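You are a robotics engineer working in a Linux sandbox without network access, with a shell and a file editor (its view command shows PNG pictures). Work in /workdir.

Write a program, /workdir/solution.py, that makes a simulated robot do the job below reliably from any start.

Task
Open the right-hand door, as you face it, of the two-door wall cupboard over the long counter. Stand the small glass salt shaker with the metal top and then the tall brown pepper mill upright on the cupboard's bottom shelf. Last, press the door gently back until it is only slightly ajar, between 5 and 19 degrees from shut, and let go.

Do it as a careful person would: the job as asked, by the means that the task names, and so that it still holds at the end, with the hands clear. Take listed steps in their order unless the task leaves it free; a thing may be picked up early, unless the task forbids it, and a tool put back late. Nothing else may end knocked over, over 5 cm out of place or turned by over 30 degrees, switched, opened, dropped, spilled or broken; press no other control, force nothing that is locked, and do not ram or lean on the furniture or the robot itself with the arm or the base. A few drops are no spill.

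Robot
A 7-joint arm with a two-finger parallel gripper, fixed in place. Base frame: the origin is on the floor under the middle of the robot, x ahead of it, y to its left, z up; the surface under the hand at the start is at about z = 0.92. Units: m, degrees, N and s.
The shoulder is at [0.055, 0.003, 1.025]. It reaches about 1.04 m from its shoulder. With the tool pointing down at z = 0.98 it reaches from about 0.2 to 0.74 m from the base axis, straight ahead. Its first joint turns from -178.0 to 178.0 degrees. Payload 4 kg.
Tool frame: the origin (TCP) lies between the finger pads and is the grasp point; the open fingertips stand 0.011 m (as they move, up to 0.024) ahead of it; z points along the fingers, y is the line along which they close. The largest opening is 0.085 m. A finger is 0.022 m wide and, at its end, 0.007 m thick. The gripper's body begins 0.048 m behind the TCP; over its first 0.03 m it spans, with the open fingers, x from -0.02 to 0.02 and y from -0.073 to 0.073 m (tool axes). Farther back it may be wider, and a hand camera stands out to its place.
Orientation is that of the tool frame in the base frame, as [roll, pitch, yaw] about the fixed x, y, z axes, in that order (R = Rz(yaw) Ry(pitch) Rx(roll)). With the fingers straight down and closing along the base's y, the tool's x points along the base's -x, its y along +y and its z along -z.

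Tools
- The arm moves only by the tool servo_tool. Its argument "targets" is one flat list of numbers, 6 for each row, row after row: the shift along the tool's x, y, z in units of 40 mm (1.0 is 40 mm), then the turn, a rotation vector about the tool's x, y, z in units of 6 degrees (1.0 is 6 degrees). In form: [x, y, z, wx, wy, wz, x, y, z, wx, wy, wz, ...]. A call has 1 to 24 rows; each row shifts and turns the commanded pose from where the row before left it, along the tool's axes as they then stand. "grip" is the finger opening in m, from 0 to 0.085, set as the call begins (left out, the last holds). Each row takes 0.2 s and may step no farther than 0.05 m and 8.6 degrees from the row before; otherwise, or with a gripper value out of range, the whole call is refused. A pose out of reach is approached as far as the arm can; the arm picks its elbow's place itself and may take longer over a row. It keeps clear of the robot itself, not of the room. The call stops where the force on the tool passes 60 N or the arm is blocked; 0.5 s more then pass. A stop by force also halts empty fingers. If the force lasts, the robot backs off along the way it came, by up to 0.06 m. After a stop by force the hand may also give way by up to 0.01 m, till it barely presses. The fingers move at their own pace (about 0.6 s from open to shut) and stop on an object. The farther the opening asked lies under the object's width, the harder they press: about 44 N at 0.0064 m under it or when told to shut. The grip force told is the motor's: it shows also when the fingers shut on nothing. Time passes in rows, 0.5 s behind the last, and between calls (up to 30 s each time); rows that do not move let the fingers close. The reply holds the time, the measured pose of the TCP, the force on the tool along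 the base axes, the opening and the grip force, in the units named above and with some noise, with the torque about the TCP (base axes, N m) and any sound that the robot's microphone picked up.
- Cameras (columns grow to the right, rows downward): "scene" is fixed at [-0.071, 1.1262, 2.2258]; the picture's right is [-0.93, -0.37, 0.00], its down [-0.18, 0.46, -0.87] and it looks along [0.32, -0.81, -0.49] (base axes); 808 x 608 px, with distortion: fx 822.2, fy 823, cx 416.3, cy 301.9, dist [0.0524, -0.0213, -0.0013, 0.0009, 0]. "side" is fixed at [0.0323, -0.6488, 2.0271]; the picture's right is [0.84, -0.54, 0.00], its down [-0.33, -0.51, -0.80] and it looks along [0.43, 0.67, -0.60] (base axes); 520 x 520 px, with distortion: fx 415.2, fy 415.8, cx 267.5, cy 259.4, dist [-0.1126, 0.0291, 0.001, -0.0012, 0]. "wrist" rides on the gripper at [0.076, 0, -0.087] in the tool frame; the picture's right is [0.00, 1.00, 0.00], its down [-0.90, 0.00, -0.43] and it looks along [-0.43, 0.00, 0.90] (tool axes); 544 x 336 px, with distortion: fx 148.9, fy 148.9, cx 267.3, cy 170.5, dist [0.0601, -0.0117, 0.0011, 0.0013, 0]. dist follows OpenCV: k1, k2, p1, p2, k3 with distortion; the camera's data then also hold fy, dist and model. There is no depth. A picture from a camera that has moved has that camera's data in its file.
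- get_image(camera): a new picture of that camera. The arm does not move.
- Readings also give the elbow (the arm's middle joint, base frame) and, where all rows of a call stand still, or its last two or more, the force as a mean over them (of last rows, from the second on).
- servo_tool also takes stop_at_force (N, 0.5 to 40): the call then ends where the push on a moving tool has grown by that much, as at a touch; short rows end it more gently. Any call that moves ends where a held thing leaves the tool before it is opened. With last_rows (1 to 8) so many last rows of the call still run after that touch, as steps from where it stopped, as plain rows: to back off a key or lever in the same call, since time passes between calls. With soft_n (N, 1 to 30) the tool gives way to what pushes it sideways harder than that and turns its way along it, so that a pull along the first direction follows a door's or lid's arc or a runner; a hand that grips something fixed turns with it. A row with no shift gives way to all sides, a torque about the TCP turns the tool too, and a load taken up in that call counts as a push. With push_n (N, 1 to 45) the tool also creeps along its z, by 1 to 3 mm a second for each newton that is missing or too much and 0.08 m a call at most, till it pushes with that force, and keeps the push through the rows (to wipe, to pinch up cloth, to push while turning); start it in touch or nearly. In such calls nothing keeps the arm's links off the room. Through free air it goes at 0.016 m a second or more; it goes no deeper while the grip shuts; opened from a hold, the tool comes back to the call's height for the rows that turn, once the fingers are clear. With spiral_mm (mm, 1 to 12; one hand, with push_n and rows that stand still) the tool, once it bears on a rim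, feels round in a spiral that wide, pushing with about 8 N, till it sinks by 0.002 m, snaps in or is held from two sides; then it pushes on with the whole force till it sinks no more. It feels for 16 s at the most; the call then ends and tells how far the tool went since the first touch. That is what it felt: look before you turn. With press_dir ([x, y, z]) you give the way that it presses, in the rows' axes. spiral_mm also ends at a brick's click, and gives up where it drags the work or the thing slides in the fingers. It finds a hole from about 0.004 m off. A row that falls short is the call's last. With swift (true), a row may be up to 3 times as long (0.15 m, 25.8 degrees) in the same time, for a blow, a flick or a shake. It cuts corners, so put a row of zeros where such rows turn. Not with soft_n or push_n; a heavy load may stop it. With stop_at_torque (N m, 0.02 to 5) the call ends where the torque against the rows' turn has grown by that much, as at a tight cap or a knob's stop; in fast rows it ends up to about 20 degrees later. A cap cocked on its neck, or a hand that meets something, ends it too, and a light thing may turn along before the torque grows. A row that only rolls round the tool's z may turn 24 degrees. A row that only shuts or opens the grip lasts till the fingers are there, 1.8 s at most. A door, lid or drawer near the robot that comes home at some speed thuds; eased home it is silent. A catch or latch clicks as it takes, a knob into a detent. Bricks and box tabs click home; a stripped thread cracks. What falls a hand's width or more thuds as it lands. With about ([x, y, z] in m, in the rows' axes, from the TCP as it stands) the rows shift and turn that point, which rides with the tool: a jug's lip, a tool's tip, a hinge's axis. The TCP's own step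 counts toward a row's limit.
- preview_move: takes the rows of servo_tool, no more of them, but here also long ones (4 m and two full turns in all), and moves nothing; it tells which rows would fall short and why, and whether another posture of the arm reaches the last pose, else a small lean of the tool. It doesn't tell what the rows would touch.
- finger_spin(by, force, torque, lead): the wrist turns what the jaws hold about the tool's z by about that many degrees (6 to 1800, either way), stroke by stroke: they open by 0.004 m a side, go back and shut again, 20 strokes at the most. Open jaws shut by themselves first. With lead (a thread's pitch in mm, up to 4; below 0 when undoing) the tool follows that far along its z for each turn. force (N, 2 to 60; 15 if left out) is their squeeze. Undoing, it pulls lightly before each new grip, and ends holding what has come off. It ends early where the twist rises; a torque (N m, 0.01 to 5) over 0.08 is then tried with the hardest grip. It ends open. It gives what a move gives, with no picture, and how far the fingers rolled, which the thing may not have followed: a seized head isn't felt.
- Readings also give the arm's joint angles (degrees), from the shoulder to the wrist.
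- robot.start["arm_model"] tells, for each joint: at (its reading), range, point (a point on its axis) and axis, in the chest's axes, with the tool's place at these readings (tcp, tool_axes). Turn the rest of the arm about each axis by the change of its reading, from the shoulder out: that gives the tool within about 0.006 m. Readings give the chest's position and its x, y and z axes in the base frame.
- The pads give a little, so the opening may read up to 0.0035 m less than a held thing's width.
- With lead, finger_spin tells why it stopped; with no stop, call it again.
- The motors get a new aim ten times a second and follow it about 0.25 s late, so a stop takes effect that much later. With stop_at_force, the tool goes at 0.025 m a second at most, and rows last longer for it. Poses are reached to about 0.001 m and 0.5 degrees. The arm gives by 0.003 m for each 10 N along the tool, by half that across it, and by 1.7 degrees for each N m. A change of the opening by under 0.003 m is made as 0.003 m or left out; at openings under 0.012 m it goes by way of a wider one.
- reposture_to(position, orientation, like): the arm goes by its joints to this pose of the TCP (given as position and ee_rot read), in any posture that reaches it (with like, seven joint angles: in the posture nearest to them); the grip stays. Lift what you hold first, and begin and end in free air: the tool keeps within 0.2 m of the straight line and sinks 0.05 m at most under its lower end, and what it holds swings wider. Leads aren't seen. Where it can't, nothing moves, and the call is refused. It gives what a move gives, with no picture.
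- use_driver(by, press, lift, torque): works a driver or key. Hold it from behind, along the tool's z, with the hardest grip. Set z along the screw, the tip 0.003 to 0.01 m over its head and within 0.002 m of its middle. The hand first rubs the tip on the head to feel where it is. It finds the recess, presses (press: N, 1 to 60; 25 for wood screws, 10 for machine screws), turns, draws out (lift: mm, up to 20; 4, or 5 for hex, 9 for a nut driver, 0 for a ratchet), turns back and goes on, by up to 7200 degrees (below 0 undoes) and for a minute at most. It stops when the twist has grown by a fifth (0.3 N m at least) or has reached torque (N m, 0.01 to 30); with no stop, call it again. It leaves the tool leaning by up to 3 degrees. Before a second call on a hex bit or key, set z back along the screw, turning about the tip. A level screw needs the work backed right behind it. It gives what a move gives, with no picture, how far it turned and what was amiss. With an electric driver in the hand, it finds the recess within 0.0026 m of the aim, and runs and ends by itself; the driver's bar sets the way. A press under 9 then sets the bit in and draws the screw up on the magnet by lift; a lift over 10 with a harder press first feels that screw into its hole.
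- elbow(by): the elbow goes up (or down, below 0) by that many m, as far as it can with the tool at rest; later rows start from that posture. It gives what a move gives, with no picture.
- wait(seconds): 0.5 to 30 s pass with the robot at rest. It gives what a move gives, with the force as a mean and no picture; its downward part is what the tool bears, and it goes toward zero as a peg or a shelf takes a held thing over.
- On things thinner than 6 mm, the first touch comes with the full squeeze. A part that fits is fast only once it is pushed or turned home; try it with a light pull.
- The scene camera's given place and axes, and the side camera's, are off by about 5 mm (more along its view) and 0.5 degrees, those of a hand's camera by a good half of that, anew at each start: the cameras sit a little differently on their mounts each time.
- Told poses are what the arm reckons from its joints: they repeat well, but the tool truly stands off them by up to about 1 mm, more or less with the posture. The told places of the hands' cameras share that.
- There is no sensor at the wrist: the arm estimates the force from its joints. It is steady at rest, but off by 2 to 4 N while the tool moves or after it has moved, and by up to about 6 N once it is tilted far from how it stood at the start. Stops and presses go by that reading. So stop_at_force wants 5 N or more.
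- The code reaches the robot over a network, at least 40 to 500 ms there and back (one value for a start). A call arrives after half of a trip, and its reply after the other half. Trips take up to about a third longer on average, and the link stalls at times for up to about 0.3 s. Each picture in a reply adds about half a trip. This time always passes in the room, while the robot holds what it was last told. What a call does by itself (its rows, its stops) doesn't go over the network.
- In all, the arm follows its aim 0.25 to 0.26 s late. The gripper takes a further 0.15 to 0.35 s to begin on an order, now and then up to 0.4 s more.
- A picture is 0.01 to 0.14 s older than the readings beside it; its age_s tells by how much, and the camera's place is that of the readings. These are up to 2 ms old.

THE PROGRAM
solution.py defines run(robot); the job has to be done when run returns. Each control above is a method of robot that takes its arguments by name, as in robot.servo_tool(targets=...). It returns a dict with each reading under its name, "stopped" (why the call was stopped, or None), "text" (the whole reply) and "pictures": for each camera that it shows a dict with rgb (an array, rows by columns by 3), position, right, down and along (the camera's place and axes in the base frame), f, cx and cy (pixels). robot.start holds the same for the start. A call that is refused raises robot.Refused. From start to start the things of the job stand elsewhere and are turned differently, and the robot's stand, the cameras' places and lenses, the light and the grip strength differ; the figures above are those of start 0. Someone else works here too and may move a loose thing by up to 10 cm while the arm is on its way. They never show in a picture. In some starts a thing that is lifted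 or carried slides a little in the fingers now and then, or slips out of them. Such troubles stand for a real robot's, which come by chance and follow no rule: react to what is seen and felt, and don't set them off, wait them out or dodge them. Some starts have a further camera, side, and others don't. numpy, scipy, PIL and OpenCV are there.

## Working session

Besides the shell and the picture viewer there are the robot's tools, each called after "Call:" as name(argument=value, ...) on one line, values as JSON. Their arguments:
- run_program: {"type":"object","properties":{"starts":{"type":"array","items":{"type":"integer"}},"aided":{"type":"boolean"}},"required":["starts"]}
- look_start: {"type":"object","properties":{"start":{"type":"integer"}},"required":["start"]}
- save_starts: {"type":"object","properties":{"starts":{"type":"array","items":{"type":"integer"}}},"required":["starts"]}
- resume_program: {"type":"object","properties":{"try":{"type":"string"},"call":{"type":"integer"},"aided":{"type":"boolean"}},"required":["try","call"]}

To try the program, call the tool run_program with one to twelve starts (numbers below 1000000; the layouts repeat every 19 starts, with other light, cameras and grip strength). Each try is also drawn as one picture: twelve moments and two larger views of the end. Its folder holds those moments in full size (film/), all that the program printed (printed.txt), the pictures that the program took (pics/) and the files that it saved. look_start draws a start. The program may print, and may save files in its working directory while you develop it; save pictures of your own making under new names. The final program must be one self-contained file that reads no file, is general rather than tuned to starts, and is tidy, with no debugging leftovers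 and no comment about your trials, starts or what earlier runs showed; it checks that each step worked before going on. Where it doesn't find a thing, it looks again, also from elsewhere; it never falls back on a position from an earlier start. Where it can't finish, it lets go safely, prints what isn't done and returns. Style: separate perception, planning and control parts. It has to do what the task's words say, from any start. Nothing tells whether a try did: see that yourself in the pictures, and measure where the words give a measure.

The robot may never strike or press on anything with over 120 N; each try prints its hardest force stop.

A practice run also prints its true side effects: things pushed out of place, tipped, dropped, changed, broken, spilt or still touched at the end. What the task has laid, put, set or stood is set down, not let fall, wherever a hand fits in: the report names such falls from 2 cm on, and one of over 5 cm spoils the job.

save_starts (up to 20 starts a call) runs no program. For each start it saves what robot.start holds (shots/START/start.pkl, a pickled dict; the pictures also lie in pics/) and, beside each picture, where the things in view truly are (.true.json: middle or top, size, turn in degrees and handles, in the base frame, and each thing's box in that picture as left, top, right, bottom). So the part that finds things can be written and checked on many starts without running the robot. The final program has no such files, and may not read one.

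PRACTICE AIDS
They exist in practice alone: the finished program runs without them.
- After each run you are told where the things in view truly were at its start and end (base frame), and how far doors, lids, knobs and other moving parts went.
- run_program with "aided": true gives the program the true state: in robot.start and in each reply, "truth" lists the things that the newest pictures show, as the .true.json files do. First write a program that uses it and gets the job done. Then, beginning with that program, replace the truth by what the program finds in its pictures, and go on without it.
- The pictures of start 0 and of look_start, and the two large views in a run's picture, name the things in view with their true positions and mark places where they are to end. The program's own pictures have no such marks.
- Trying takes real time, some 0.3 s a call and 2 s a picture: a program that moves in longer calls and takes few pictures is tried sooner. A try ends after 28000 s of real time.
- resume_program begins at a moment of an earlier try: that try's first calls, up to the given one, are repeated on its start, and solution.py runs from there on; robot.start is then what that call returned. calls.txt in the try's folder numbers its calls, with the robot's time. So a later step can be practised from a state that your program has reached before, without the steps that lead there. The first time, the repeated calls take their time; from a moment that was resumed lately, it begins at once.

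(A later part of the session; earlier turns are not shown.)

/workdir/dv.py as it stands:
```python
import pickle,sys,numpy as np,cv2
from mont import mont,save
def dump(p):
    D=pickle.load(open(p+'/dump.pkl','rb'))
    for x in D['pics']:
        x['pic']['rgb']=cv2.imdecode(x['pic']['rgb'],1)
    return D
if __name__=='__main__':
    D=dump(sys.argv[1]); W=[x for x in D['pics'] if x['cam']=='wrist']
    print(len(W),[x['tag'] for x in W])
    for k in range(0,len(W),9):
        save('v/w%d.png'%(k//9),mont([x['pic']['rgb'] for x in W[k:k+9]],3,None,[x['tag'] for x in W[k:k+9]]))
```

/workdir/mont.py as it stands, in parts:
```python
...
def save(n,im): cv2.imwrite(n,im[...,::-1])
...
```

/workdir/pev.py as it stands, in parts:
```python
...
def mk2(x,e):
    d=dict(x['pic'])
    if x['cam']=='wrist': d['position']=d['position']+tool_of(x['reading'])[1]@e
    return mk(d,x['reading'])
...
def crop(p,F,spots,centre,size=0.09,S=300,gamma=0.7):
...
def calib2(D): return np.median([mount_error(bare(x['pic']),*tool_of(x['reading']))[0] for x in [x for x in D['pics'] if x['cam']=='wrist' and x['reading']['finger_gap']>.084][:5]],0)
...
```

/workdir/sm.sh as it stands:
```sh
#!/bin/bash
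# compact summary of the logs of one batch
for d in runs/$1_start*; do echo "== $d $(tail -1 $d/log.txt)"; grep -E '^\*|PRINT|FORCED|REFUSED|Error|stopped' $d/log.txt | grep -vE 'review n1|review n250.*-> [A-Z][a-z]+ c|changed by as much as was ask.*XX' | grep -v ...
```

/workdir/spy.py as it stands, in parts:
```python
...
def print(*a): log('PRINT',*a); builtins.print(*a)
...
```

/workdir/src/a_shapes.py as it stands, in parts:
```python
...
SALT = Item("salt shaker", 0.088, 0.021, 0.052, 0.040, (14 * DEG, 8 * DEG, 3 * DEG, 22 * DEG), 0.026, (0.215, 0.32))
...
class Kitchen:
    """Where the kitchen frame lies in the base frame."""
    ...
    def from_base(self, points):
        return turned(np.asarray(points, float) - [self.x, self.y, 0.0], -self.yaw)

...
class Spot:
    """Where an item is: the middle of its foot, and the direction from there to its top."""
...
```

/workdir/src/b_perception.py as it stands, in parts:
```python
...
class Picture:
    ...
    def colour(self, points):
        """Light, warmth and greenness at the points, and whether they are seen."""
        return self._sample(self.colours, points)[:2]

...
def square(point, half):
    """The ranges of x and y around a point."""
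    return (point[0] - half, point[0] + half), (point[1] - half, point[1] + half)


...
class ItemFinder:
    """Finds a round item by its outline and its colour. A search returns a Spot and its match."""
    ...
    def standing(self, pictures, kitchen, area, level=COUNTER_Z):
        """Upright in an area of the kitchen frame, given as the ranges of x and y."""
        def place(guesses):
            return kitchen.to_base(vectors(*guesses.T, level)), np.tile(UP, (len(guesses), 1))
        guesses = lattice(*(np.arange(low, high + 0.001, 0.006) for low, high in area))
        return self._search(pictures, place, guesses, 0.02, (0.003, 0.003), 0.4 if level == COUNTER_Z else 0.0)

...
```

Call:
run_program(starts=[63,64,65,81,73,67], aided=true)

```text
start 63: the program ran to its end; ended at 207 s after 79 calls; force stops 0; side effects: none; picture: runs/012_start63/film.png
truly, at the start (base frame, m): right pantry cupboard door middle [0.727, 0.101, 1.818], turned to 0.0 degrees (shut 0.0, open 108.0); salt shaker middle [0.307, 0.052, 0.964], turned 99.0 degrees; pepper mill middle [0.401, -0.083, 1.01], turned -67.0 degrees; kitchen scale tare button middle [0.591, 0.187, 0.939], slid to -0.0 (shut 0.0, open 0.002); stoneware mixing bowl middle [0.69, 0.0, 0.977], turned -90.0 degrees; kitchen scale middle [0.675, 0.245, 0.929], turned -88.0 degrees; trivet middle [0.65, -0.25, 0.929], turned -82.0 degrees; dial middle [0.825, -0.18, 0.968], turned to 0.0 degrees (shut 0.0, open 355.0)
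truly, at the end (base frame, m): right pantry cupboard door middle [0.686, 0.098, 1.818], turned to 11.7 degrees (shut 0.0, open 108.0); salt shaker middle [0.776, 0.211, 1.522], turned 32.0 degrees; pepper mill middle [0.812, 0.098, 1.568], turned -117.0 degrees
truly, parts that move: right pantry cupboard door turns from 0 (shut) to 108 (open) degrees: 0 at the start, 0 to 99.7 on the way, 11.7 at the end; kitchen scale tare button slides from 0 (shut) to 2 (open) mm: -0 at the start, -0 to -0 on the way, -0 at the end; dial turns from 0 (shut) to 355 (open) degrees: 0 at the start, 0 to 0 on the way, 0 at the end; left pantry cupboard door turns from 0 (shut) to 108 (open) degrees: 0 at the start, 0 to 0 on the way, 0 at the end
Done: both are on the shelf and the door is ajar.

start 64: the program ran to its end; ended at 374 s after 128 calls; force stops 0; side effects: none; picture: runs/012_start64/film.png
truly, at the start (base frame, m): right pantry cupboard door middle [0.627, -0.199, 1.818], turned to 0.0 degrees (shut 0.0, open 108.0); salt shaker middle [0.287, 0.058, 0.964], turned 111.0 degrees; pepper mill middle [0.4, -0.36, 1.01], turned 150.0 degrees; kitchen scale tare button middle [0.491, -0.113, 0.939], slid to -0.0 (shut 0.0, open 0.002); kitchen scale middle [0.575, -0.055, 0.929], turned -88.0 degrees; stoneware mixing bowl middle [0.59, -0.3, 0.977], turned -90.0 degrees; serving spoon middle [0.61, 0.078, 0.931], turned 2.0 degrees; pepper top middle [0.522, 0.178, 0.944], turned -90.0 degrees; hollowed pepper middle [0.63, 0.185, 0.961], turned -53.0 degrees; lid middle [0.868, -0.117, 1.014], turned -86.0 degrees; lid middle [0.88, -0.057, 1.014], turned -98.0 degrees; lid middle [0.88, -0.182, 1.014], turned -74.0 degrees; spice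 jar middle [0.868, -0.117, 0.97], turned -86.0 degrees; lid middle [0.86, -0.277, 1.051], turned -98.0 degrees; lid middle [0.865, 0.05, 1.201], turned -80.0 degrees; olive oil bottle middle [0.865, 0.05, 1.064], turned -80.0 degrees
truly, at the end (base frame, m): right pantry cupboard door middle [0.586, -0.202, 1.818], turned to 11.7 degrees (shut 0.0, open 108.0); salt shaker middle [0.715, -0.088, 1.522], turned 22.0 degrees; pepper mill middle [0.716, -0.203, 1.568], turned 136.0 degrees
truly, parts that move: right pantry cupboard door turns from 0 (shut) to 108 (open) degrees: 0 at the start, 0 to 87.6 on the way, 11.7 at the end; kitchen scale tare button slides from 0 (shut) to 2 (open) mm: -0 at the start, -0 to -0 on the way, -0 at the end; left pantry cupboard door turns from 0 (shut) to 108 (open) degrees: 0 at the start, 0 to 0 on the way, 0 at the end; second prep unit drawer slides from 0 (shut) to 595 (open) mm: 0 at the start, 0 to 0 on the way, 0 at the end; dial turns from 0 (shut) to 355 (open) degrees: 0 at the start, 0 to 0 on the way, 0 at the end
Trouble: the salt shaker is no longer in front of the hand.
Trouble: the salt shaker is no longer in front of the hand.
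Trouble: the salt shaker is no longer in front of the hand.
Trouble: the salt shaker isn't where it seemed to be.
Done: both are on the shelf and the door is ajar.

start 65: the program ran to its end; ended at 217 s after 84 calls; force stops 0; side effects: none; picture: runs/012_start65/film.png
truly, at the start (base frame, m): right pantry cupboard door middle [0.627, 0.001, 1.818], turned to 0.0 degrees (shut 0.0, open 108.0); salt shaker middle [0.394, 0.115, 0.964], turned 3.0 degrees; pepper mill middle [0.333, -0.189, 1.01], turned -86.0 degrees; kitchen scale tare button middle [0.491, 0.087, 0.939], slid to -0.0 (shut 0.0, open 0.002); stoneware mixing bowl middle [0.59, -0.1, 0.977], turned -90.0 degrees; kitchen scale middle [0.575, 0.145, 0.929], turned -88.0 degrees; pepper top middle [0.522, 0.378, 0.944], turned -90.0 degrees; serving spoon middle [0.61, 0.278, 0.931], turned 2.0 degrees
truly, at the end (base frame, m): right pantry cupboard door middle [0.591, -0.001, 1.818], turned to 10.3 degrees (shut 0.0, open 108.0); salt shaker middle [0.721, 0.122, 1.522], turned 76.0 degrees; pepper mill middle [0.723, 0.022, 1.568], turned -121.0 degrees
truly, parts that move: right pantry cupboard door turns from 0 (shut) to 108 (open) degrees: 0 at the start, 0 to 100.9 on the way, 10.3 at the end; kitchen scale tare button slides from 0 (shut) to 2 (open) mm: -0 at the start, -0 to -0 on the way, -0 at the end; left pantry cupboard door turns from 0 (shut) to 108 (open) degrees: 0 at the start, 0 to 0 on the way, 0 at the end; dial turns from 0 (shut) to 355 (open) degrees: 0 at the start, 0 to 0 on the way, 0 at the end
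Done: both are on the shelf and the door is ajar.

start 81: the program ran to its end; ended at 327 s after 109 calls; force stops 0; side effects: none; picture: runs/012_start81/film.png
truly, at the start (base frame, m): right pantry cupboard door middle [0.627, 0.201, 1.818], turned to 0.0 degrees (shut 0.0, open 108.0); salt shaker middle [0.252, 0.12, 0.964], turned 116.0 degrees; pepper mill middle [0.226, 0.015, 1.01], turned -74.0 degrees; trivet middle [0.55, -0.15, 0.929], turned -82.0 degrees; stoneware mixing bowl middle [0.59, 0.1, 0.977], turned -90.0 degrees; measuring jug middle [0.55, -0.35, 0.992], turned -104.0 degrees; dial middle [0.725, -0.08, 0.968], turned to 0.0 degrees (shut 0.0, open 355.0); kitchen scale tare button middle [0.491, 0.287, 0.939], slid to -0.0 (shut 0.0, open 0.002); kitchen timer middle [0.725, -0.08, 0.937], turned -105.0 degrees
truly, at the end (base frame, m): right pantry cupboard door middle [0.589, 0.199, 1.818], turned to 11.0 degrees (shut 0.0, open 108.0); salt shaker middle [0.71, 0.269, 1.522], turned 92.0 degrees; pepper mill middle [0.716, 0.151, 1.568], turned -174.0 degrees
truly, parts that move: right pantry cupboard door turns from 0 (shut) to 108 (open) degrees: 0 at the start, 0 to 101.5 on the way, 11 at the end; dial turns from 0 (shut) to 355 (open) degrees: 0 at the start, 0 to 0 on the way, 0 at the end; kitchen scale tare button slides from 0 (shut) to 2 (open) mm: -0 at the start, -0 to -0 on the way, -0 at the end; left pantry cupboard door turns from 0 (shut) to 108 (open) degrees: 0 at the start, 0 to 0 on the way, 0 at the end
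Done: both are on the shelf and the door is ajar.

start 73: the program ran to its end; ended at 259 s after 84 calls; force stops 0; side effects: none; picture: runs/012_start73/film.png
truly, at the start (base frame, m): right pantry cupboard door middle [0.577, 0.151, 1.818], turned to 0.0 degrees (shut 0.0, open 108.0); salt shaker middle [0.239, -0.065, 0.964], turned 172.0 degrees; pepper mill middle [0.187, -0.137, 1.01], turned 91.0 degrees; stoneware mixing bowl middle [0.54, 0.05, 0.977], turned -90.0 degrees; trivet middle [0.5, -0.2, 0.929], turned -82.0 degrees; kitchen scale tare button middle [0.441, 0.237, 0.939], slid to -0.0 (shut 0.0, open 0.002); dial middle [0.675, -0.13, 0.968], turned to 0.0 degrees (shut 0.0, open 355.0); kitchen timer middle [0.675, -0.13, 0.937], turned -105.0 degrees; measuring jug middle [0.5, -0.4, 0.992], turned -104.0 degrees; lid middle [0.767, -0.06, 1.051], turned -98.0 degrees; tomato puree carton middle [0.767, -0.06, 0.986], turned -98.0 degrees; kitchen scale middle [0.525, 0.295, 0.929], turned -88.0 degrees; lid middle [0.787, 0.035, 1.014], turned -74.0 degrees; lid middle [0.775, 0.1, 1.014], turned -86.0 degrees
truly, at the end (base frame, m): right pantry cupboard door middle [0.539, 0.149, 1.818], turned to 10.7 degrees (shut 0.0, open 108.0); salt shaker middle [0.671, 0.176, 1.522], turned -95.0 degrees; pepper mill middle [0.644, 0.274, 1.568], turned 73.0 degrees
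truly, parts that move: right pantry cupboard door turns from 0 (shut) to 108 (open) degrees: 0 at the start, 0 to 100.9 on the way, 10.7 at the end; kitchen scale tare button slides from 0 (shut) to 2 (open) mm: -0 at the start, -0 to -0 on the way, -0 at the end; dial turns from 0 (shut) to 355 (open) degrees: 0 at the start, 0 to 0 on the way, 0 at the end; left pantry cupboard door turns from 0 (shut) to 108 (open) degrees: 0 at the start, 0 to 0 on the way, 0 at the end
Done: both are on the shelf and the door is ajar.

start 67: the program ran to its end; ended at 214 s after 81 calls; force stops 0; side effects: none; picture: runs/012_start67/film.png
truly, at the start (base frame, m): right pantry cupboard door middle [0.627, 0.101, 1.818], turned to 0.0 degrees (shut 0.0, open 108.0); salt shaker middle [0.372, 0.252, 0.964], turned 20.0 degrees; pepper mill middle [0.293, 0.014, 1.01], turned 4.0 degrees; stoneware mixing bowl middle [0.59, 0.0, 0.977], turned -90.0 degrees; trivet middle [0.55, -0.25, 0.929], turned -82.0 degrees; dial middle [0.725, -0.18, 0.968], turned to 0.0 degrees (shut 0.0, open 355.0); kitchen timer middle [0.725, -0.18, 0.937], turned -105.0 degrees; kitchen scale tare button middle [0.491, 0.187, 0.939], slid to -0.0 (shut 0.0, open 0.002); lid middle [0.86, 0.0, 1.051], turned -98.0 degrees; measuring jug middle [0.55, -0.45, 0.992], turned -104.0 degrees; kitchen scale middle [0.575, 0.245, 0.929], turned -88.0 degrees; fragrant rice box middle [0.87, -0.14, 1.005], turned -85.0 degrees; tomato puree carton middle [0.86, 0.0, 0.986], turned -98.0 degrees; lid middle [0.88, 0.095, 1.014], turned -74.0 degrees
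truly, at the end (base frame, m): right pantry cupboard door middle [0.585, 0.098, 1.818], turned to 12.1 degrees (shut 0.0, open 108.0); salt shaker middle [0.711, 0.218, 1.522], turned -49.0 degrees; pepper mill middle [0.719, 0.103, 1.568], turned -66.0 degrees
truly, parts that move: right pantry cupboard door turns from 0 (shut) to 108 (open) degrees: 0 at the start, 0 to 99.9 on the way, 12.1 at the end; dial turns from 0 (shut) to 355 (open) degrees: 0 at the start, 0 to 0 on the way, 0 at the end; kitchen scale tare button slides from 0 (shut) to 2 (open) mm: -0 at the start, -0 to -0 on the way, -0 at the end; left pantry cupboard door turns from 0 (shut) to 108 (open) degrees: 0 at the start, 0 to 0 on the way, 0 at the end
Done: both are on the shelf and the door is ajar.
```

```bash
cd /workdir && ./sm.sh 012 'locate|plan|handling|review' 130 | head -90; cat o1.txt o2.txt | cut -c1-230
```

```text
== runs/012_start63 real 298 s
* kitchen ([  8.5, -10.3,  -0.3])) m0.54
* kitchen ([ 7.7, -9.9, -0.2])) m1.41
* refined ([ 3. ,  0.1, -0.3])) m0.29
* door 99.8 m0.29 n2 true 99.6
* standing m0.66 salt [0.308 0.047 0.964] up true ([0.307, 0.052, 0.964], 0)
* standing m0.58 salt [0.309 0.056 0.964] up true ([0.307, 0.052, 0.964], 0)
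* held drop 0.0532 m0.18 was 0.0520 true ((0.0526), 0)
  40 servo t98 put r24 {'stop_at_force': 6} [0.7806, 0.212, 1.5304] F [-0.1, 2.3, 0.4] g 0.0372 38.8 [30 26 23 33 -1 41 -9] stoppe
* standing m0.29 salt [0.785 0.213 1.522] up true ([0.776, 0.211, 1.522], 0)
* standing m0.75 pepp [ 0.403 -0.083  1.01 ] up true ([0.401, -0.083, 1.01], 0)
* standing m0.78 pepp [ 0.404 -0.082  1.01 ] up true ([0.401, -0.083, 1.01], 0)
* held drop 0.0896 m0.25 was 0.0850 true ((0.0912), 0)
  63 servo t153 put r24 {'stop_at_force': 6} [0.8159, 0.0988, 1.5741] F [-0.9, 2.9, -1.7] g 0.0468 32.1 [  35   45  120   36 -104 
* standing m0.50 pepp [0.818 0.1   1.568] up true ([0.812, 0.098, 1.568], 0)
* door 11.2 m0.26 n1 true 11.7
PRINT Done: both are on the shelf and the door is ajar.
== runs/012_start64 real 539 s
* kitchen ([-9., -6.,  0.])) m0.50
* kitchen ([-9., -6.,  0.])) m1.00
* refined ([ 0.3,  5.5, -0.1])) m0.35
* door 88.1 m0.25 n2 true 87.6
* lying m0.40 salt [0.503 0.082 0.938] lie10 true ([0.287, 0.058, 0.964], 0)
PRINT Trouble: the salt shaker is no longer in front of the hand.
* lying m0.35 salt [0.509 0.081 0.938] lie176 true ([0.287, 0.058, 0.964], 0)
PRINT Trouble: the salt shaker is no longer in front of the hand.
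* lying m0.34 salt [0.512 0.084 0.938] lie174 true ([0.287, 0.058, 0.964], 0)
PRINT Trouble: the salt shaker is no longer in front of the hand.
PRINT Trouble: the salt shaker isn't where it seemed to be.
* standing m0.70 salt [0.287 0.061 0.964] up true ([0.287, 0.058, 0.964], 0)
* standing m0.59 salt [0.287 0.062 0.964] up true ([0.287, 0.058, 0.964], 0)
* held drop 0.0534 m0.19 was 0.0520 true ((0.0526), 0)
  93 servo t269 put r24 {'stop_at_force': 6} [0.7182, -0.0855, 1.5306] F [-3.3, 2.6, 0.8] g 0.0371 38.0 [   3   17   38   42  129 
* standing m0.25 salt [ 0.716 -0.085  1.522] up true ([0.715, -0.088, 1.522], 0)
* standing m0.81 pepp [ 0.407 -0.358  1.01 ] up true ([0.4, -0.36, 1.01], 0)
* standing m0.72 pepp [ 0.401 -0.359  1.01 ] up true ([0.4, -0.36, 1.01], 0)
* held drop 0.0836 m0.24 was 0.0850 true ((0.084), 0)
  115 servo t326 put r23 {'stop_at_force': 6} [0.7156, -0.2012, 1.563] F [-2.0, 2.9, 0.0] g 0.0483 37.2 [   0   13   38   59  111 
* standing m0.45 pepp [ 0.718 -0.201  1.568] up true ([0.716, -0.203, 1.568], 0)
* door 10.7 m0.26 n1 true 11.7
PRINT Done: both are on the shelf and the door is ajar.
== runs/012_start65 real 298 s
* kitchen ([ 8.2, 17.2,  0.3])) m0.45
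* kitchen ([ 6.5, 18.3,  0.3])) m1.18
* refined ([4.6, 0.2, 0.4])) m0.33
* door 99.2 m0.17 n2 true 100.9
* standing m0.74 salt [0.395 0.114 0.964] up true ([0.394, 0.115, 0.964], 0)
* standing m0.69 salt [0.395 0.114 0.964] up true ([0.394, 0.115, 0.964], 0)
* held drop 0.0527 m0.24 was 0.0520 true ((0.0514), 0)
  45 servo t115 put r24 {'stop_at_force': 6} [0.7219, 0.1228, 1.5301] F [-2.6, -0.8, 0.2] g 0.0369 36.0 [148 -28  94  41  46  54  
* standing m0.24 salt [0.72  0.122 1.522] up true ([0.721, 0.122, 1.522], 0)
* standing m0.91 pepp [ 0.334 -0.188  1.01 ] up true ([0.333, -0.189, 1.01], 0)
* standing m0.86 pepp [ 0.333 -0.189  1.01 ] up true ([0.333, -0.189, 1.01], 0)
* held drop 0.0833 m0.26 was 0.0850 true ((0.084), 0)
  71 servo t173 put r23 {'stop_at_force': 6} [0.7221, 0.0216, 1.5622] F [-2.2, -0.5, -0.5] g 0.0489 34.1 [ 11   8  17  63 -39  19 
* standing m0.51 pepp [0.725 0.023 1.568] up true ([0.723, 0.022, 1.568], 0)
* door 11.5 m0.26 n1 true 10.3
PRINT Done: both are on the shelf and the door is ajar.
== runs/012_start67 real 304 s
* kitchen ([ 13.9, -10.8,  -0.4])) m0.40
* kitchen ([ 14.4, -10.8,  -0.4])) m0.78
* refined ([ 0.6,  2.8, -0.2])) m0.33
* door 100.3 m0.24 n2 true 99.9
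* standing m0.69 salt [0.373 0.253 0.964] up true ([0.372, 0.252, 0.964], 0)
* standing m0.62 salt [0.372 0.254 0.964] up true ([0.372, 0.252, 0.964], 0)
* held drop 0.0535 m0.22 was 0.0520 true ((0.0525), 1)
  41 servo t105 put r24 {'stop_at_force': 6} [0.7116, 0.2188, 1.5301] F [0.3, -1.2, 0.9] g 0.0371 42.4 [  25   15   22   49  143  
* standing m0.30 salt [0.712 0.219 1.522] up true ([0.711, 0.218, 1.522], 0)
* standing m0.79 pepp [0.293 0.015 1.01 ] up true ([0.293, 0.014, 1.01], 0)
* standing m0.83 pepp [0.293 0.015 1.01 ] up true ([0.293, 0.014, 1.01], 0)
* held drop 0.0851 m0.24 was 0.0850 true ((0.085), 0)
  67 servo t170 put r23 {'stop_at_force': 6} [0.7192, 0.104, 1.5628] F [0.0, 0.3, 0.6] g 0.048 41.1 [  5  11   4  54 -30  30  27] 
* standing m0.50 pepp [0.718 0.105 1.568] up true ([0.719, 0.103, 1.568], 0)
* door 11.7 m0.28 n1 true 12.1
PRINT Done: both are on the shelf and the door is ajar.
== runs/012_start73 real 360 s
* kitchen ([1.1, 6.3, 2.1])) m0.35
* kitchen ([ 6.9, -2.2,  0.2])) m1.20
* refined ([6. , 2. , 0.3])) m0.32
* door 99.7 m0.30 n2 true 100.9
* standing m0.63 salt [ 0.239 -0.066  0.964] up true ([0.239, -0.065, 0.964], 0)
* standing m0.60 salt [ 0.24  -0.065  0.964] up true ([0.239, -0.065, 0.964], 0)
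* held drop 0.0516 m0.26 was 0.0520 true ((0.0527), 0)
  44 servo t127 put r24 {'stop_at_force': 6} [0.67, 0.1757, 1.5304] F [0.1, 0.1, -0.8] g 0.0366 39.6 [ 63  36 112  32 -42  70 -15]
* standing m0.33 salt [0.675 0.177 1.522] up true ([0.671, 0.176, 1.522], 0)
* standing m0.74 pepp [ 0.193 -0.133  1.01 ] up true ([0.187, -0.137, 1.01], 0)
* standing m0.79 pepp [ 0.19  -0.136  1.01 ] up true ([0.187, -0.137, 1.01], 0)
* held drop 0.0843 m0.23 was 0.0850 true ((0.0856), 0)
  71 servo t209 put r23 {'stop_at_force': 6} [0.6456, 0.2738, 1.5636] F [0.2, 1.0, -0.5] g 0.0481 37.6 [ 10   6 -15  65  -9  16  1
* standing m0.45 pepp [0.646 0.274 1.568] up true ([0.644, 0.274, 1.568], 0)
1000 Pul 3.7 L3 4s|94|Pic 2.1 L2 5s|Pla 3.0 L1 5s|d14|Pic 1.2 L1 4s|Pla 3.3 L1 4s|d-3|Pre 2.2 L3 3s|Vie 0.3 L1 0s
1001 Pul 2.9 L4 4s|100|Pic 3.6 L2 4s|Pla 6.3 L2 4s|d8|Pic 3.0 L4 5s|Pla 5.1 L3 5s|d2|Pre 3.2 L2 3s|Vie 0.3 L1 0s
1002 Pul 3.3 L3 3s|100|Pic 3.3 L5 9s|Pla 3.8 L1 9s|d14|Pic 2.1 L2 9s|Pla 3.4 L2 9s|d-3|Pre 2.1 L3 2s|Vie 0.3 L1 0s
1003 Pul 3.0 L3 13s|100|Pic 6.0 L4 21s|Pla 4.5 L2 21s|d14|Pic 3.2 L4 8s|Pla 3.7 L1 8s|d2|Pre 3.1 L3 12s|Vie 0.3 L1 1s
1004 Pul 7.2 L4 12s|99|Pic 12.7 L14 114s|Pla 30.8 L3 114s|d14|Pic 3.4 L4 21s|Pla 5.4 L3 21s|d2|Pre 3.1 L4 7s|Vie 0.4 L1 1s
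1005 Pul 5.1 L3 11s|84|Pic 1.5 L2 5s|Pla 3.2 L1 5s|d14|Pic 1.0 L1 8s|Pla 2.6 L1 8s|d-3|Pre 2.5 L3 3s|Vie 0.9 L2 1s
1006 Pul 3.3 L4 5s|93|Pic 2.0 L2 8s|Pla 2.4 L1 8s|d14|Pic 2.0 L2 10s|Pla 3.3 L2 10s|d-3|Pre 2.4 L2 2s|Vie 0.3 L1 0s
1007 Pul 5.4 L3 6s|88|Pic 3.9 L2 7s|Pla 2.4 L1 7s|d14|Pic 1.0 L1 4s|Pla 2.7 L1 4s|d-3|Pre 1.8 L2 2s|Vie 0.5 L2 1s
1008 Pul 4.3 L3 9s|88|Pic 4.3 L6 31s|Pla 9.8 L4 31s|d14|Pic 1.1 L2 4s|Pla 3.3 L1 4s|d2|Pre 2.4 L3 4s|Vie 0.5 L2 1s
1009 Pul 6.2 L5 17s|100|Pic 3.6 L2 6s|Pla 5.1 L2 6s|d22|Pic 1.9 L3 6s|Pla 5.6 L2 6s|d2|Pre 2.7 L4 4s|Vie 1.3 L2 1s
1010 Pul 5.9 L3 6s|97|Pic 3.6 L3 11s|Pla 5.1 L1 11s|d22|Pic 8.9 L13 52s|Pla 26.3 L3 52s|d-3|Pre 2.5 L3 5s|Vie 0.3 L1 0s
1011 Pul 3.2 L3 4s|99|Pic 3.6 L3 23s|Pla 32.4 L5 23s|d14|Pic 3.0 L2 6s|Pla 3.6 L1 6s|d2|Pre 3.2 L3 3s|Vie 0.4 L1 0s
1012 Pul 4.0 L3 4s|88|Pic 3.6 L5 6s|Pla 3.1 L1 6s|d14|Pic 1.6 L1 5s|Pla 2.8 L1 5s|d-3|Pre 2.8 L3 3s|Vie 0.3 L1 0s
1013 Pul 3.1 L2 4s|100|Pic 3.2 L3 6s|Pla 5.5 L1 6s|d8|Pic 1.5 L3 4s|Pla 4.5 L1 4s|d-3|Pre 2.8 L3 5s|Vie 0.3 L1 0s
1014 Pul 3.7 L3 7s|92|Pic 4.3 L4 9s|Pla 2.8 L1 9s|d14|Pic 1.7 L3 4s|Pla 3.9 L1 4s|d2|Pre 2.3 L4 3s|Vie 0.3 L1 0s
1015 Pul 3.2 L3 7s|93|Pic 4.8 L3 5s|Pla 5.2 L2 5s|d22|Pic 1.1 L1 4s|Pla 3.0 L1 4s|d-3|Pre 2.3 L3 2s|Vie 0.3 L1 0s
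1016 Pul 2.7 L3 4s|98|Pic 2.8 L3 8s|Set 3.2 L1 8s|d80|Pic 1.8 L2 5s|Pla 3.2 L1 5s|d14|Pic 2.1 L2 4s|Pla 3.5 L1 4s|d2|Pre 2.5 L3 2s|Vie 0.3 L1 0s
1017 Pul 4.3 L2 5s|88|Pic 4.3 L2 6s|Pla 4.0 L1 6s|d8|Pic 1.7 L1 4s|Pla 4.5 L2 4s|d-3|Pre 3.3 L3 4s|Vie 0.3 L1 0s
1018 Pul 3.1 L3 4s|99|Pic 3.6 L3 7s|Pla 4.1 L2 7s|d14|Pic 1.8 L2 5s|Pla 3.7 L1 5s|d2|Pre 2.0 L2 2s|Vie 0.5 L1 1s
1020 Pul 3.2 L2 3s|100|Pic 3.7 L3 15s|Pla 37.4 L4 15s|d8|Pic 2.0 L2 5s|Pla 4.0 L2 5s|d2|Pre 1.8 L3 3s|Vie 0.4 L1 0s
1021 Pul 3.0 L3 4s|100|Pic 4.4 L3 9s|Pla 6.9 L3 9s|d14|Pic 2.0 L2 4s|Pla 3.6 L1 4s|d2|Pre 2.4 L3 3s|Vie 0.3 L1 0s
1022 Pul 5.4 L4 9s|86|Pic 3.2 L3 8s|Pla 2.8 L1 8s|d14|Pic 1.0 L1 17s|Pla 2.7 L1 17s|d-3|Pre 2.9 L3 8s|Vie 0.3 L1 0s
1023 Pul 6.1 L6 8s|87|Pic 2.3 L2 10s|Pla 3.4 L1 10s|d14|Pic 1.2 L2 15s|Pla 3.0 L1 15s|d-3|Pre 2.8 L4 3s|Vie 0.4 L1 0s
1024 Pul 3.5 L4 4s|100|Pic 4.1 L4 22s|Pla 2.8 L1 22s|d14|Pic 1.9 L2 8s|Pla 4.0 L2 8s|d2|Pre 2.0 L3 3s|Vie 0.4 L1 0s
1025 Pul 3.9 L3 8s|91|Pic 3.3 L2 11s|Pla 4.1 L2 11s|d8|Pic 2.3 L2 10s|Pla 3.4 L2 10s|d-3|Pre 1.9 L2 3s|Vie 1.1 L1 1s
1026 Pul 3.3 L3 10s|91|Pic 1.8 L2 6s|Pla 2.5 L1 6s|d14|Pic 1.9 L2 8s|Pla 3.4 L2 8s|d-3|Pre 2.4 L3 3s|Vie 0.3 L1 0s
1027 Pul 5.7 L3 7s|98|Pic 2.6 L2 10s|Pla 2.4 L1 10s|d14|Pic 1.5 L1 12s|Pla 3.1 L1 12s|d2|Pre 3.1 L4 11s|Vie 0.3 L1 1s
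1028 Pul 3.3 L4 12s|98|Pic 3.6 L1 5s|Pla 3.9 L2 5s|d8|Pic 1.9 L2 7s|Pla 3.3 L2 7s|d-3|Pre 2.3 L3 5s|Vie 0.3 L1 1s
1029 Pul 4.0 L3 4s|88|Pic 2.4 L2 5s|Pla 3.2 L1 5s|d3|Pic 1.2 L1 7s|Pla 4.0 L1 7s|d-3|Pre 3.2 L2 5s|Vie 0.3 L1 1s
1030 Pul 2.3 L3 6s|100|Pic 3.7 L3 4s|Pla 3.3 L1 4s|d8|Pic 1.2 L2 4s|Pla 2.8 L1 4s|d-3|Pre 1.7 L3 5s|Vie 0.3 L1 0s
1031 Pul 6.2 L3 5s|85|Pic 4.7 L2 9s|Pla 3.6 L1 9s|d8|Pic 1.0 L1 10s|Pla 3.3 L1 10s|d-3|Pre 3.5 L3 3s|Vie 0.4 L1 0s
1032 Pul 3.0 L2 6s|100|Pic 6.5 L6 8s|Pla 4.2 L1 8s|d8|Pic 2.8 L3 4s|Pla 4.7 L2 4s|d2|Pre 2.3 L4 3s|Vie 0.4 L1 1s
1033 Pul 4.2 L2 4s|89|Pic 3.5 L2 11s|Pla 4.2 L1 11s|d8|Pic 1.1 L2 5s|Pla 3.9 L1 5s|d-3|Pre 3.3 L3 3s|Vie 0.4 L1 0s
1034 Pul 2.8 L2 4s|100|Pic 3.1 L2 5s|Pla 4.7 L1 5s|d8|Pic 3.8 L4 5s|Pla 4.7 L2 5s|d-3|Pre 2.0 L3 6s|Vie 0.6 L2 1s
1035 Pul 2.8 L4 8s|100|Pic 2.3 L3 10s|Pla 2.5 L1 10s|d14|Pic 2.9 L2 7s|Pla 3.7 L2 7s|d2|Pre 2.4 L3 3s|Vie 0.3 L1 0s
1036 Pul 3.6 L3 5s|88|Pic 2.8 L2 5s|Pla 2.6 L1 5s|d14|Pic 1.0 L1 4s|Pla 3.1 L1 4s|d2|Pre 1.8 L3 2s|Vie 0.4 L2 1s
1037 Pul 3.0 L2 3s|100|Pic 6.3 L2 7s|Pla 3.0 L1 7s|d14|Pic 1.9 L2 7s|Pla 4.8 L3 7s|d2|Pre 3.0 L4 3s|Vie 0.9 L2 1s
1038 Pul 3.1 L3 5s|100|Pic 2.6 L4 5s|Pla 4.2 L1 5s|d14|Pic 5.9 L2 9s|Pla 4.8 L2 9s|d-3|Pre 1.7 L2 5s|Vie 0.3 L1 0s
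1039 Pul 3.5 L4 6s|100|Pic 3.6 L3 7s|Pla 3.7 L1 7s|d8|Pic 1.5 L2 5s|Pla 3.5 L1 5s|d2|Pre 2.5 L3 3s|Vie 0.3 L1 0s
```

```bash
cd /workdir && grep -E '^\*|PRINT|pic' runs/012_start64/log.txt | grep -v review | sed -E 's/np\.float64//g' | cut -c1-140 | head -70
```

```text
* kitchen ('err', array([-9., -6.,  0.])) m0.50 3.3s
  2 pic wrist find_cupboard
  3 pic scene find_cupboard
* kitchen ('err', array([-9., -6.,  0.])) m1.00 5.2s
* locate sup0.83 close0.09 salt [0.274 0.057 0.964] up true ([0.287, 0.058, 0.964], 0) 2.0s
* locate sup1.54 close0.42 pepp [ 0.402 -0.36   1.01 ] up true ([0.4, -0.36, 1.01], 0) 1.3s
* plan Pull c4.8 L3 E0 [ 1.518  0.104 -0.973 -0.55 ] 7.3s
  8 pic wrist find_cupboard
* refined ('err', array([ 0.3,  5.5, -0.1])) m0.35 0.8s
* plan Pull c1.5 L1 E0 [ 1.539  0.202 -1.033 -0.525] 4.6s
  20 pic wrist open_door
  21 pic scene open_door
* door 88.1 m0.25 n2 true 87.6 0.0s
  23 pic wrist stow/take/find
  24 pic scene stow/take/find
* locate sup0.30 close0.00 salt [0.274 0.057 0.964] up true ([0.287, 0.058, 0.964], 0) 0.1s
* locate sup0.19 close0.00 pepp [ 0.384 -0.365  1.01 ] up true ([0.4, -0.36, 1.01], 0) 3.8s
* handling dip 14 Pick c4.2 L6 E0 [1.544 0.046 0.1   0.499 0.   ] | Place c7.2 L1 E0 [0.1   0.309 0.101 0.   ] 8.8s
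  31 pic wrist stow/take
  32 pic scene stow/take
* locate sup0.32 close0.50 salt [0.521 0.077 0.938] lie179 true ([0.287, 0.058, 0.964], 0) 4.0s
* locate sup0.43 close0.00 pepp [ 0.384 -0.366  1.01 ] up true ([0.4, -0.36, 1.01], 0) 0.1s
* handling dip 14 Pick c6.2 L3 E1 [3.118 0.    0.126 1.615 0.   ] | Place c21.4 L4 E2 [ 0.084  0.276 -0.215  0.   ] 26.0s
  37 pic wrist stow/take
  38 pic scene stow/take
* locate sup0.33 close0.43 salt [0.518 0.078 0.938] lie-166 true ([0.287, 0.058, 0.964], 0) 1.4s
* locate sup0.45 close0.18 pepp [ 0.385 -0.366  1.01 ] up true ([0.4, -0.36, 1.01], 0) 0.2s
  42 pic wrist stow/take/grip_item
* lying m0.40 salt [0.503 0.082 0.938] lie10 true ([0.287, 0.058, 0.964], 0) 0.1s
PRINT Trouble: the salt shaker is no longer in front of the hand.
  45 pic wrist stow/take/find
  46 pic scene stow/take/find
* locate sup0.36 close0.46 salt [0.517 0.076 0.938] lie-164 true ([0.287, 0.058, 0.964], 0) 1.1s
* locate sup0.45 close0.12 pepp [ 0.385 -0.366  1.01 ] up true ([0.4, -0.36, 1.01], 0) 0.1s
* handling dip 14 Pick c3.3 L1 E0 [-2.857  0.     0.111  1.609  0.   ] | Place c15.5 L4 E1 [0.11  0.306 0.077 0.009] 9.6s
  48 pic wrist stow/take
  49 pic scene stow/take
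* locate sup0.36 close0.46 salt [0.518 0.08  0.938] lie179 true ([0.287, 0.058, 0.964], 0) 1.1s
* locate sup0.44 close0.10 pepp [ 0.385 -0.366  1.01 ] up true ([0.4, -0.36, 1.01], 0) 0.1s
  53 pic wrist stow/take/grip_item
* lying m0.35 salt [0.509 0.081 0.938] lie176 true ([0.287, 0.058, 0.964], 0) 0.1s
PRINT Trouble: the salt shaker is no longer in front of the hand.
  56 pic wrist stow/take/find
  57 pic scene stow/take/find
* locate sup0.36 close0.46 salt [0.518 0.078 0.938] lie-166 true ([0.287, 0.058, 0.964], 0) 1.2s
* locate sup0.44 close0.17 pepp [ 0.385 -0.366  1.01 ] up true ([0.4, -0.36, 1.01], 0) 0.2s
* handling dip 14 Pick c3.4 L1 E0 [-2.89   0.     0.109  1.61   0.   ] | Place c11.6 L4 E1 [ 0.102  0.271 -0.162  0.009] 13.8s
  59 pic wrist stow/take
  60 pic scene stow/take
* locate sup0.34 close0.45 salt [0.512 0.08  0.938] lie177 true ([0.287, 0.058, 0.964], 0) 1.0s
* locate sup0.44 close0.10 pepp [ 0.385 -0.366  1.01 ] up true ([0.4, -0.36, 1.01], 0) 0.1s
  64 pic wrist stow/take/grip_item
* lying m0.34 salt [0.512 0.084 0.938] lie174 true ([0.287, 0.058, 0.964], 0) 0.2s
PRINT Trouble: the salt shaker is no longer in front of the hand.
  67 pic wrist stow/take/find
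  68 pic scene stow/take/find
* locate sup0.32 close0.42 salt [0.506 0.07  0.938] lie14 true ([0.287, 0.058, 0.964], 0) 0.9s
* locate sup0.45 close0.19 pepp [ 0.385 -0.366  1.01 ] up true ([0.4, -0.36, 1.01], 0) 0.2s
* handling dip 8 Pick c13.5 L2 E2 [0.25  0.    0.116 1.415 0.041] | Place c20.8 L3 E0 [0.092 0.313 0.387 0.   ] 11.5s
  74 pic wrist stow/take
  75 pic scene stow/take
* locate sup0.30 close0.40 salt [0.506 0.07  0.938] lie14 true ([0.287, 0.058, 0.964], 0) 1.1s
* locate sup0.45 close0.32 pepp [ 0.404 -0.358  1.01 ] up true ([0.4, -0.36, 1.01], 0) 0.2s
PRINT Trouble: the salt shaker isn't where it seemed to be.
  76 pic wrist stow/take/find
  77 pic scene stow/take/find
* locate sup0.27 close0.23 salt [0.275 0.057 0.964] up true ([0.287, 0.058, 0.964], 0) 0.5s
* locate sup0.45 close0.32 pepp [ 0.385 -0.366  1.01 ] up true ([0.4, -0.36, 1.01], 0) 0.2s
* handling dip 14 Pick c3.3 L2 E0 [1.552 0.043 0.099 0.884 0.   ] | Place c6.3 L1 E0 [0.101 0.307 0.099 0.   ] 5.5s
  80 pic wrist stow/take
```

```bash
cd /workdir && cat > q6.py <<'E'
exec(open('pev.py').read())
D=dump('runs/012_start64'); e=calib2(D); ims=[]
for x in D['pics']:
    if x['call'] in (31,32,37,42,80):
        P=mk2(x,e); K=Kitchen(*x['kitchen']); F=ItemFinder(SALT); c=np.array(x['truth'][SALT.name]['centre']); t=K.from_base(c)
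        s,m=F.standing([P],K,square(t,.02)); print(x['call'],x['cam'],s.foot,m,P.colour(c[None])[1],P.position)
        im=x['pic']['rgb']; ims.append(cv2.resize(im,(680,420))); ims.append(cv2.resize(crop(P,F,[Spot(c*[1,1,0]+[0,0,.92])],c,.09,420),(420,420)))
save('v/a.png',np.vstack([np.hstack(ims[k:k+4]) for k in (0,4)]))
E
python q6.py
```

```text
31 wrist [0.288 0.06  0.92 ] 0.5398815195482237 [ True] [ 0.271 -0.08   1.271]
32 scene [0.272 0.058 0.92 ] 0.2119687196249604 [False] [-0.104 -0.645  2.18 ]
37 wrist [0.299 0.063 0.92 ] 0.2563503445170112 [False] [0.393 0.082 1.244]
42 wrist [0.256 0.027 0.92 ] 0.0 [False] [0.395 0.048 1.071]
80 wrist [0.286 0.063 0.92 ] 0.5063829321338951 [ True] [ 0.272 -0.035  1.278]
```

View /workdir/v/a.png

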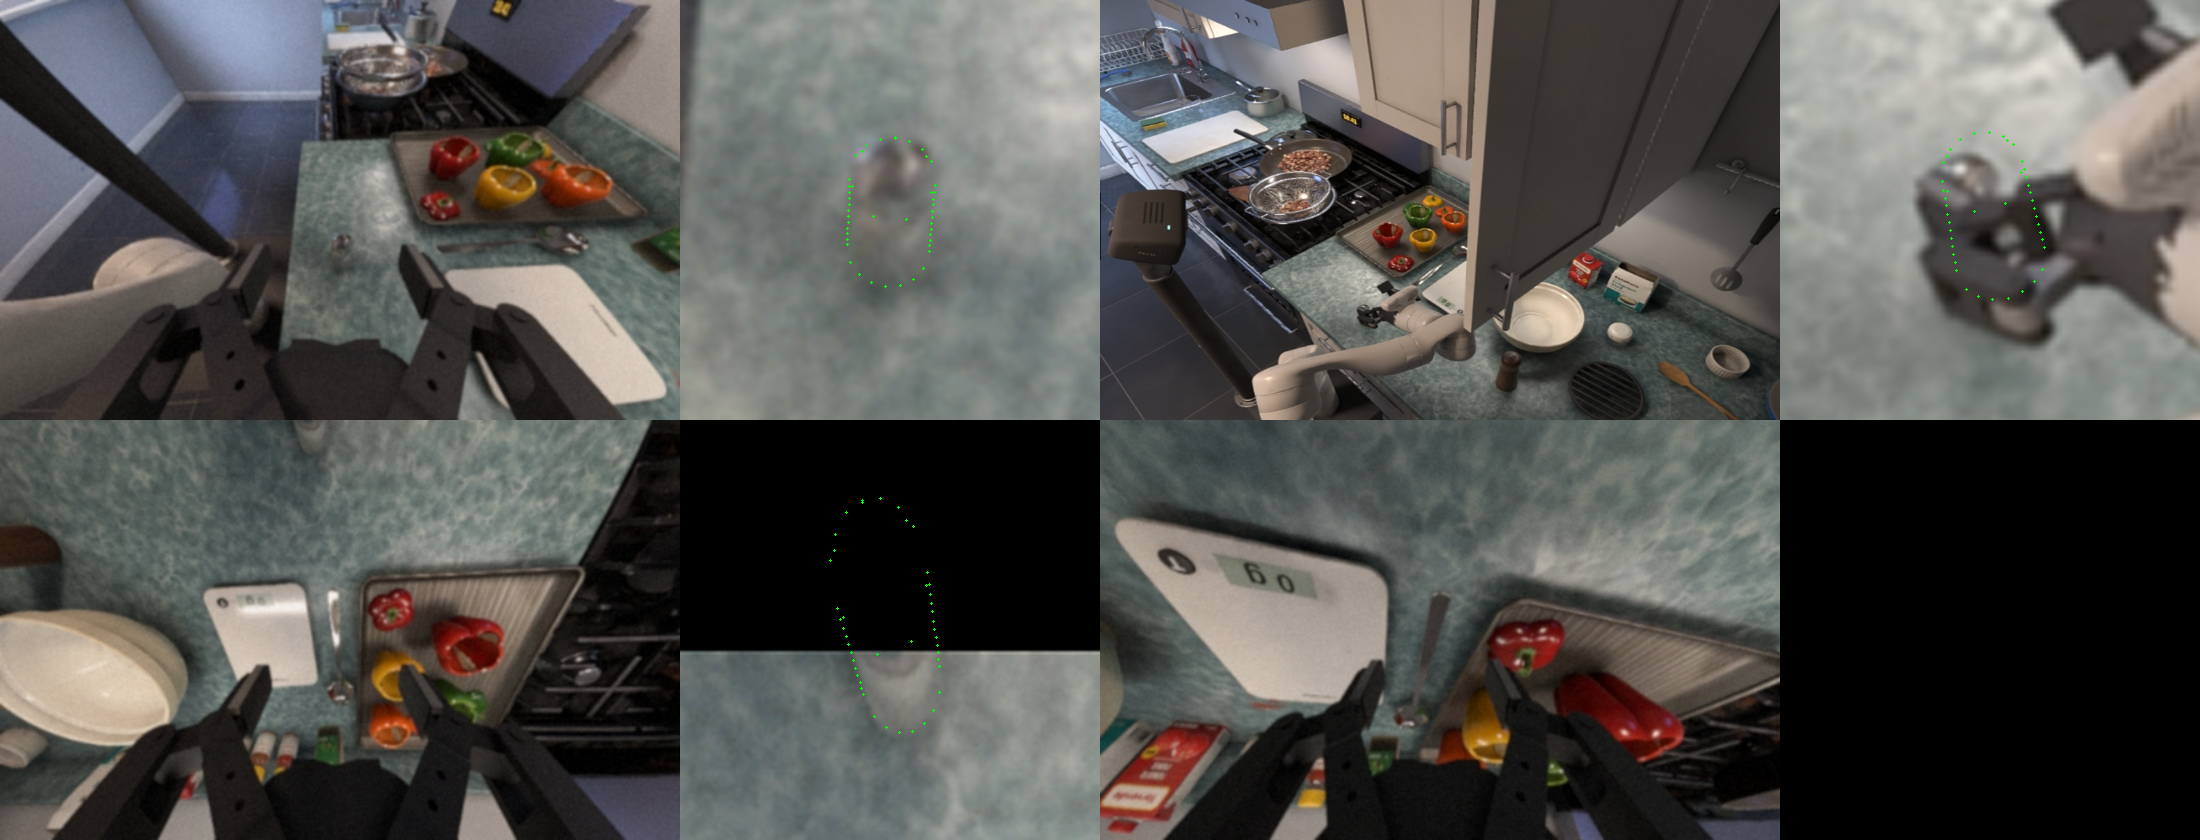

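```bash
cd /workdir && tail -1 o1.txt | cut -c1-300; (V=1 python t16.py 1020 2>&1 | sed -n '5,16p' | cut -c1-200) & (V=1 python t16.py 1011 2>&1| sed -n '5,16p' | cut -c1-200 > o2.txt) ; wait; cat o2.txt
```

```text
1019 Pul 2.4 L3 4s|100|Pic 3.6 L3 5s|Pla 2.9 L2 5s|d14|Pic 2.5 L3 4s|Pla 3.7 L2 4s|d-3|Pre 2.7 L4 8s|Vie 0.3 L1 0s
[[-0.19  0.14  1.38  0.84 -0.56   nan]
 [-0.06  0.36  1.35  0.41 -0.36   nan]
 [ 0.15  0.29  1.16 -0.15  0.54  1.32]]
Pla 37.4 L4 15s [0.08 0.27 0.06 0.01] [ 46.  -2.  14.  64.  42.  44. -36.]
[[-0.05  0.37  1.38  0.48  0.16   nan]
 [-0.17  0.14  1.41  0.96 -0.05  1.22]
 [-0.04  0.07  1.44  1.32  0.15  1.2 ]
 [ 0.6   0.16  1.56  0.06  0.13   nan]]
Pic 2.0 L2 5s [1.77 0.09 0.12 0.52 0.  ] [104. -74.  72. 102. -13.  71.  75.]
[[ 0.4   0.07  1.4   0.45  0.17  1.36]
 [ 0.3  -0.05  1.16  1.77  0.52   nan]]
Pla 4.0 L2 5s [0.1  0.15 0.08 0.  ] [-3. -6. -5. 68. -6. 30.  4.]
Pic 3.6 L3 18s [-0.05  0.01  0.15  0.52  0.  ] [-28. -61. -63. 117.  -0.  35. -54.]
[[-0.12 -0.    1.56  0.63 -0.28   nan]
 [-0.14  0.29  1.28  0.32 -0.04   nan]
 [ 0.15  0.3   1.16 -0.05  0.52  1.24]]
Pla 32.4 L5 18s [0.12 0.28 0.04 0.  ] [ 30. -10.  17.  63.  15.  51.  -9.]
[[ 0.27  0.36  1.2   0.1   0.4    nan]
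 [-0.06  0.33  1.12  0.77  0.4   1.01]
 [-0.17  0.21  1.13  1.12  0.24  0.91]
 [-0.13  0.09  1.13  1.35  0.42   nan]
 [ 0.55  0.03  1.56  0.04  0.24   nan]]
Pic 3.0 L2 5s [-0.85  0.    0.1   0.72  0.  ] [  81.   21.   19.  108.   69.  103. -129.]
[[ 0.46  0.1   1.38  0.31  0.49  1.38]
```

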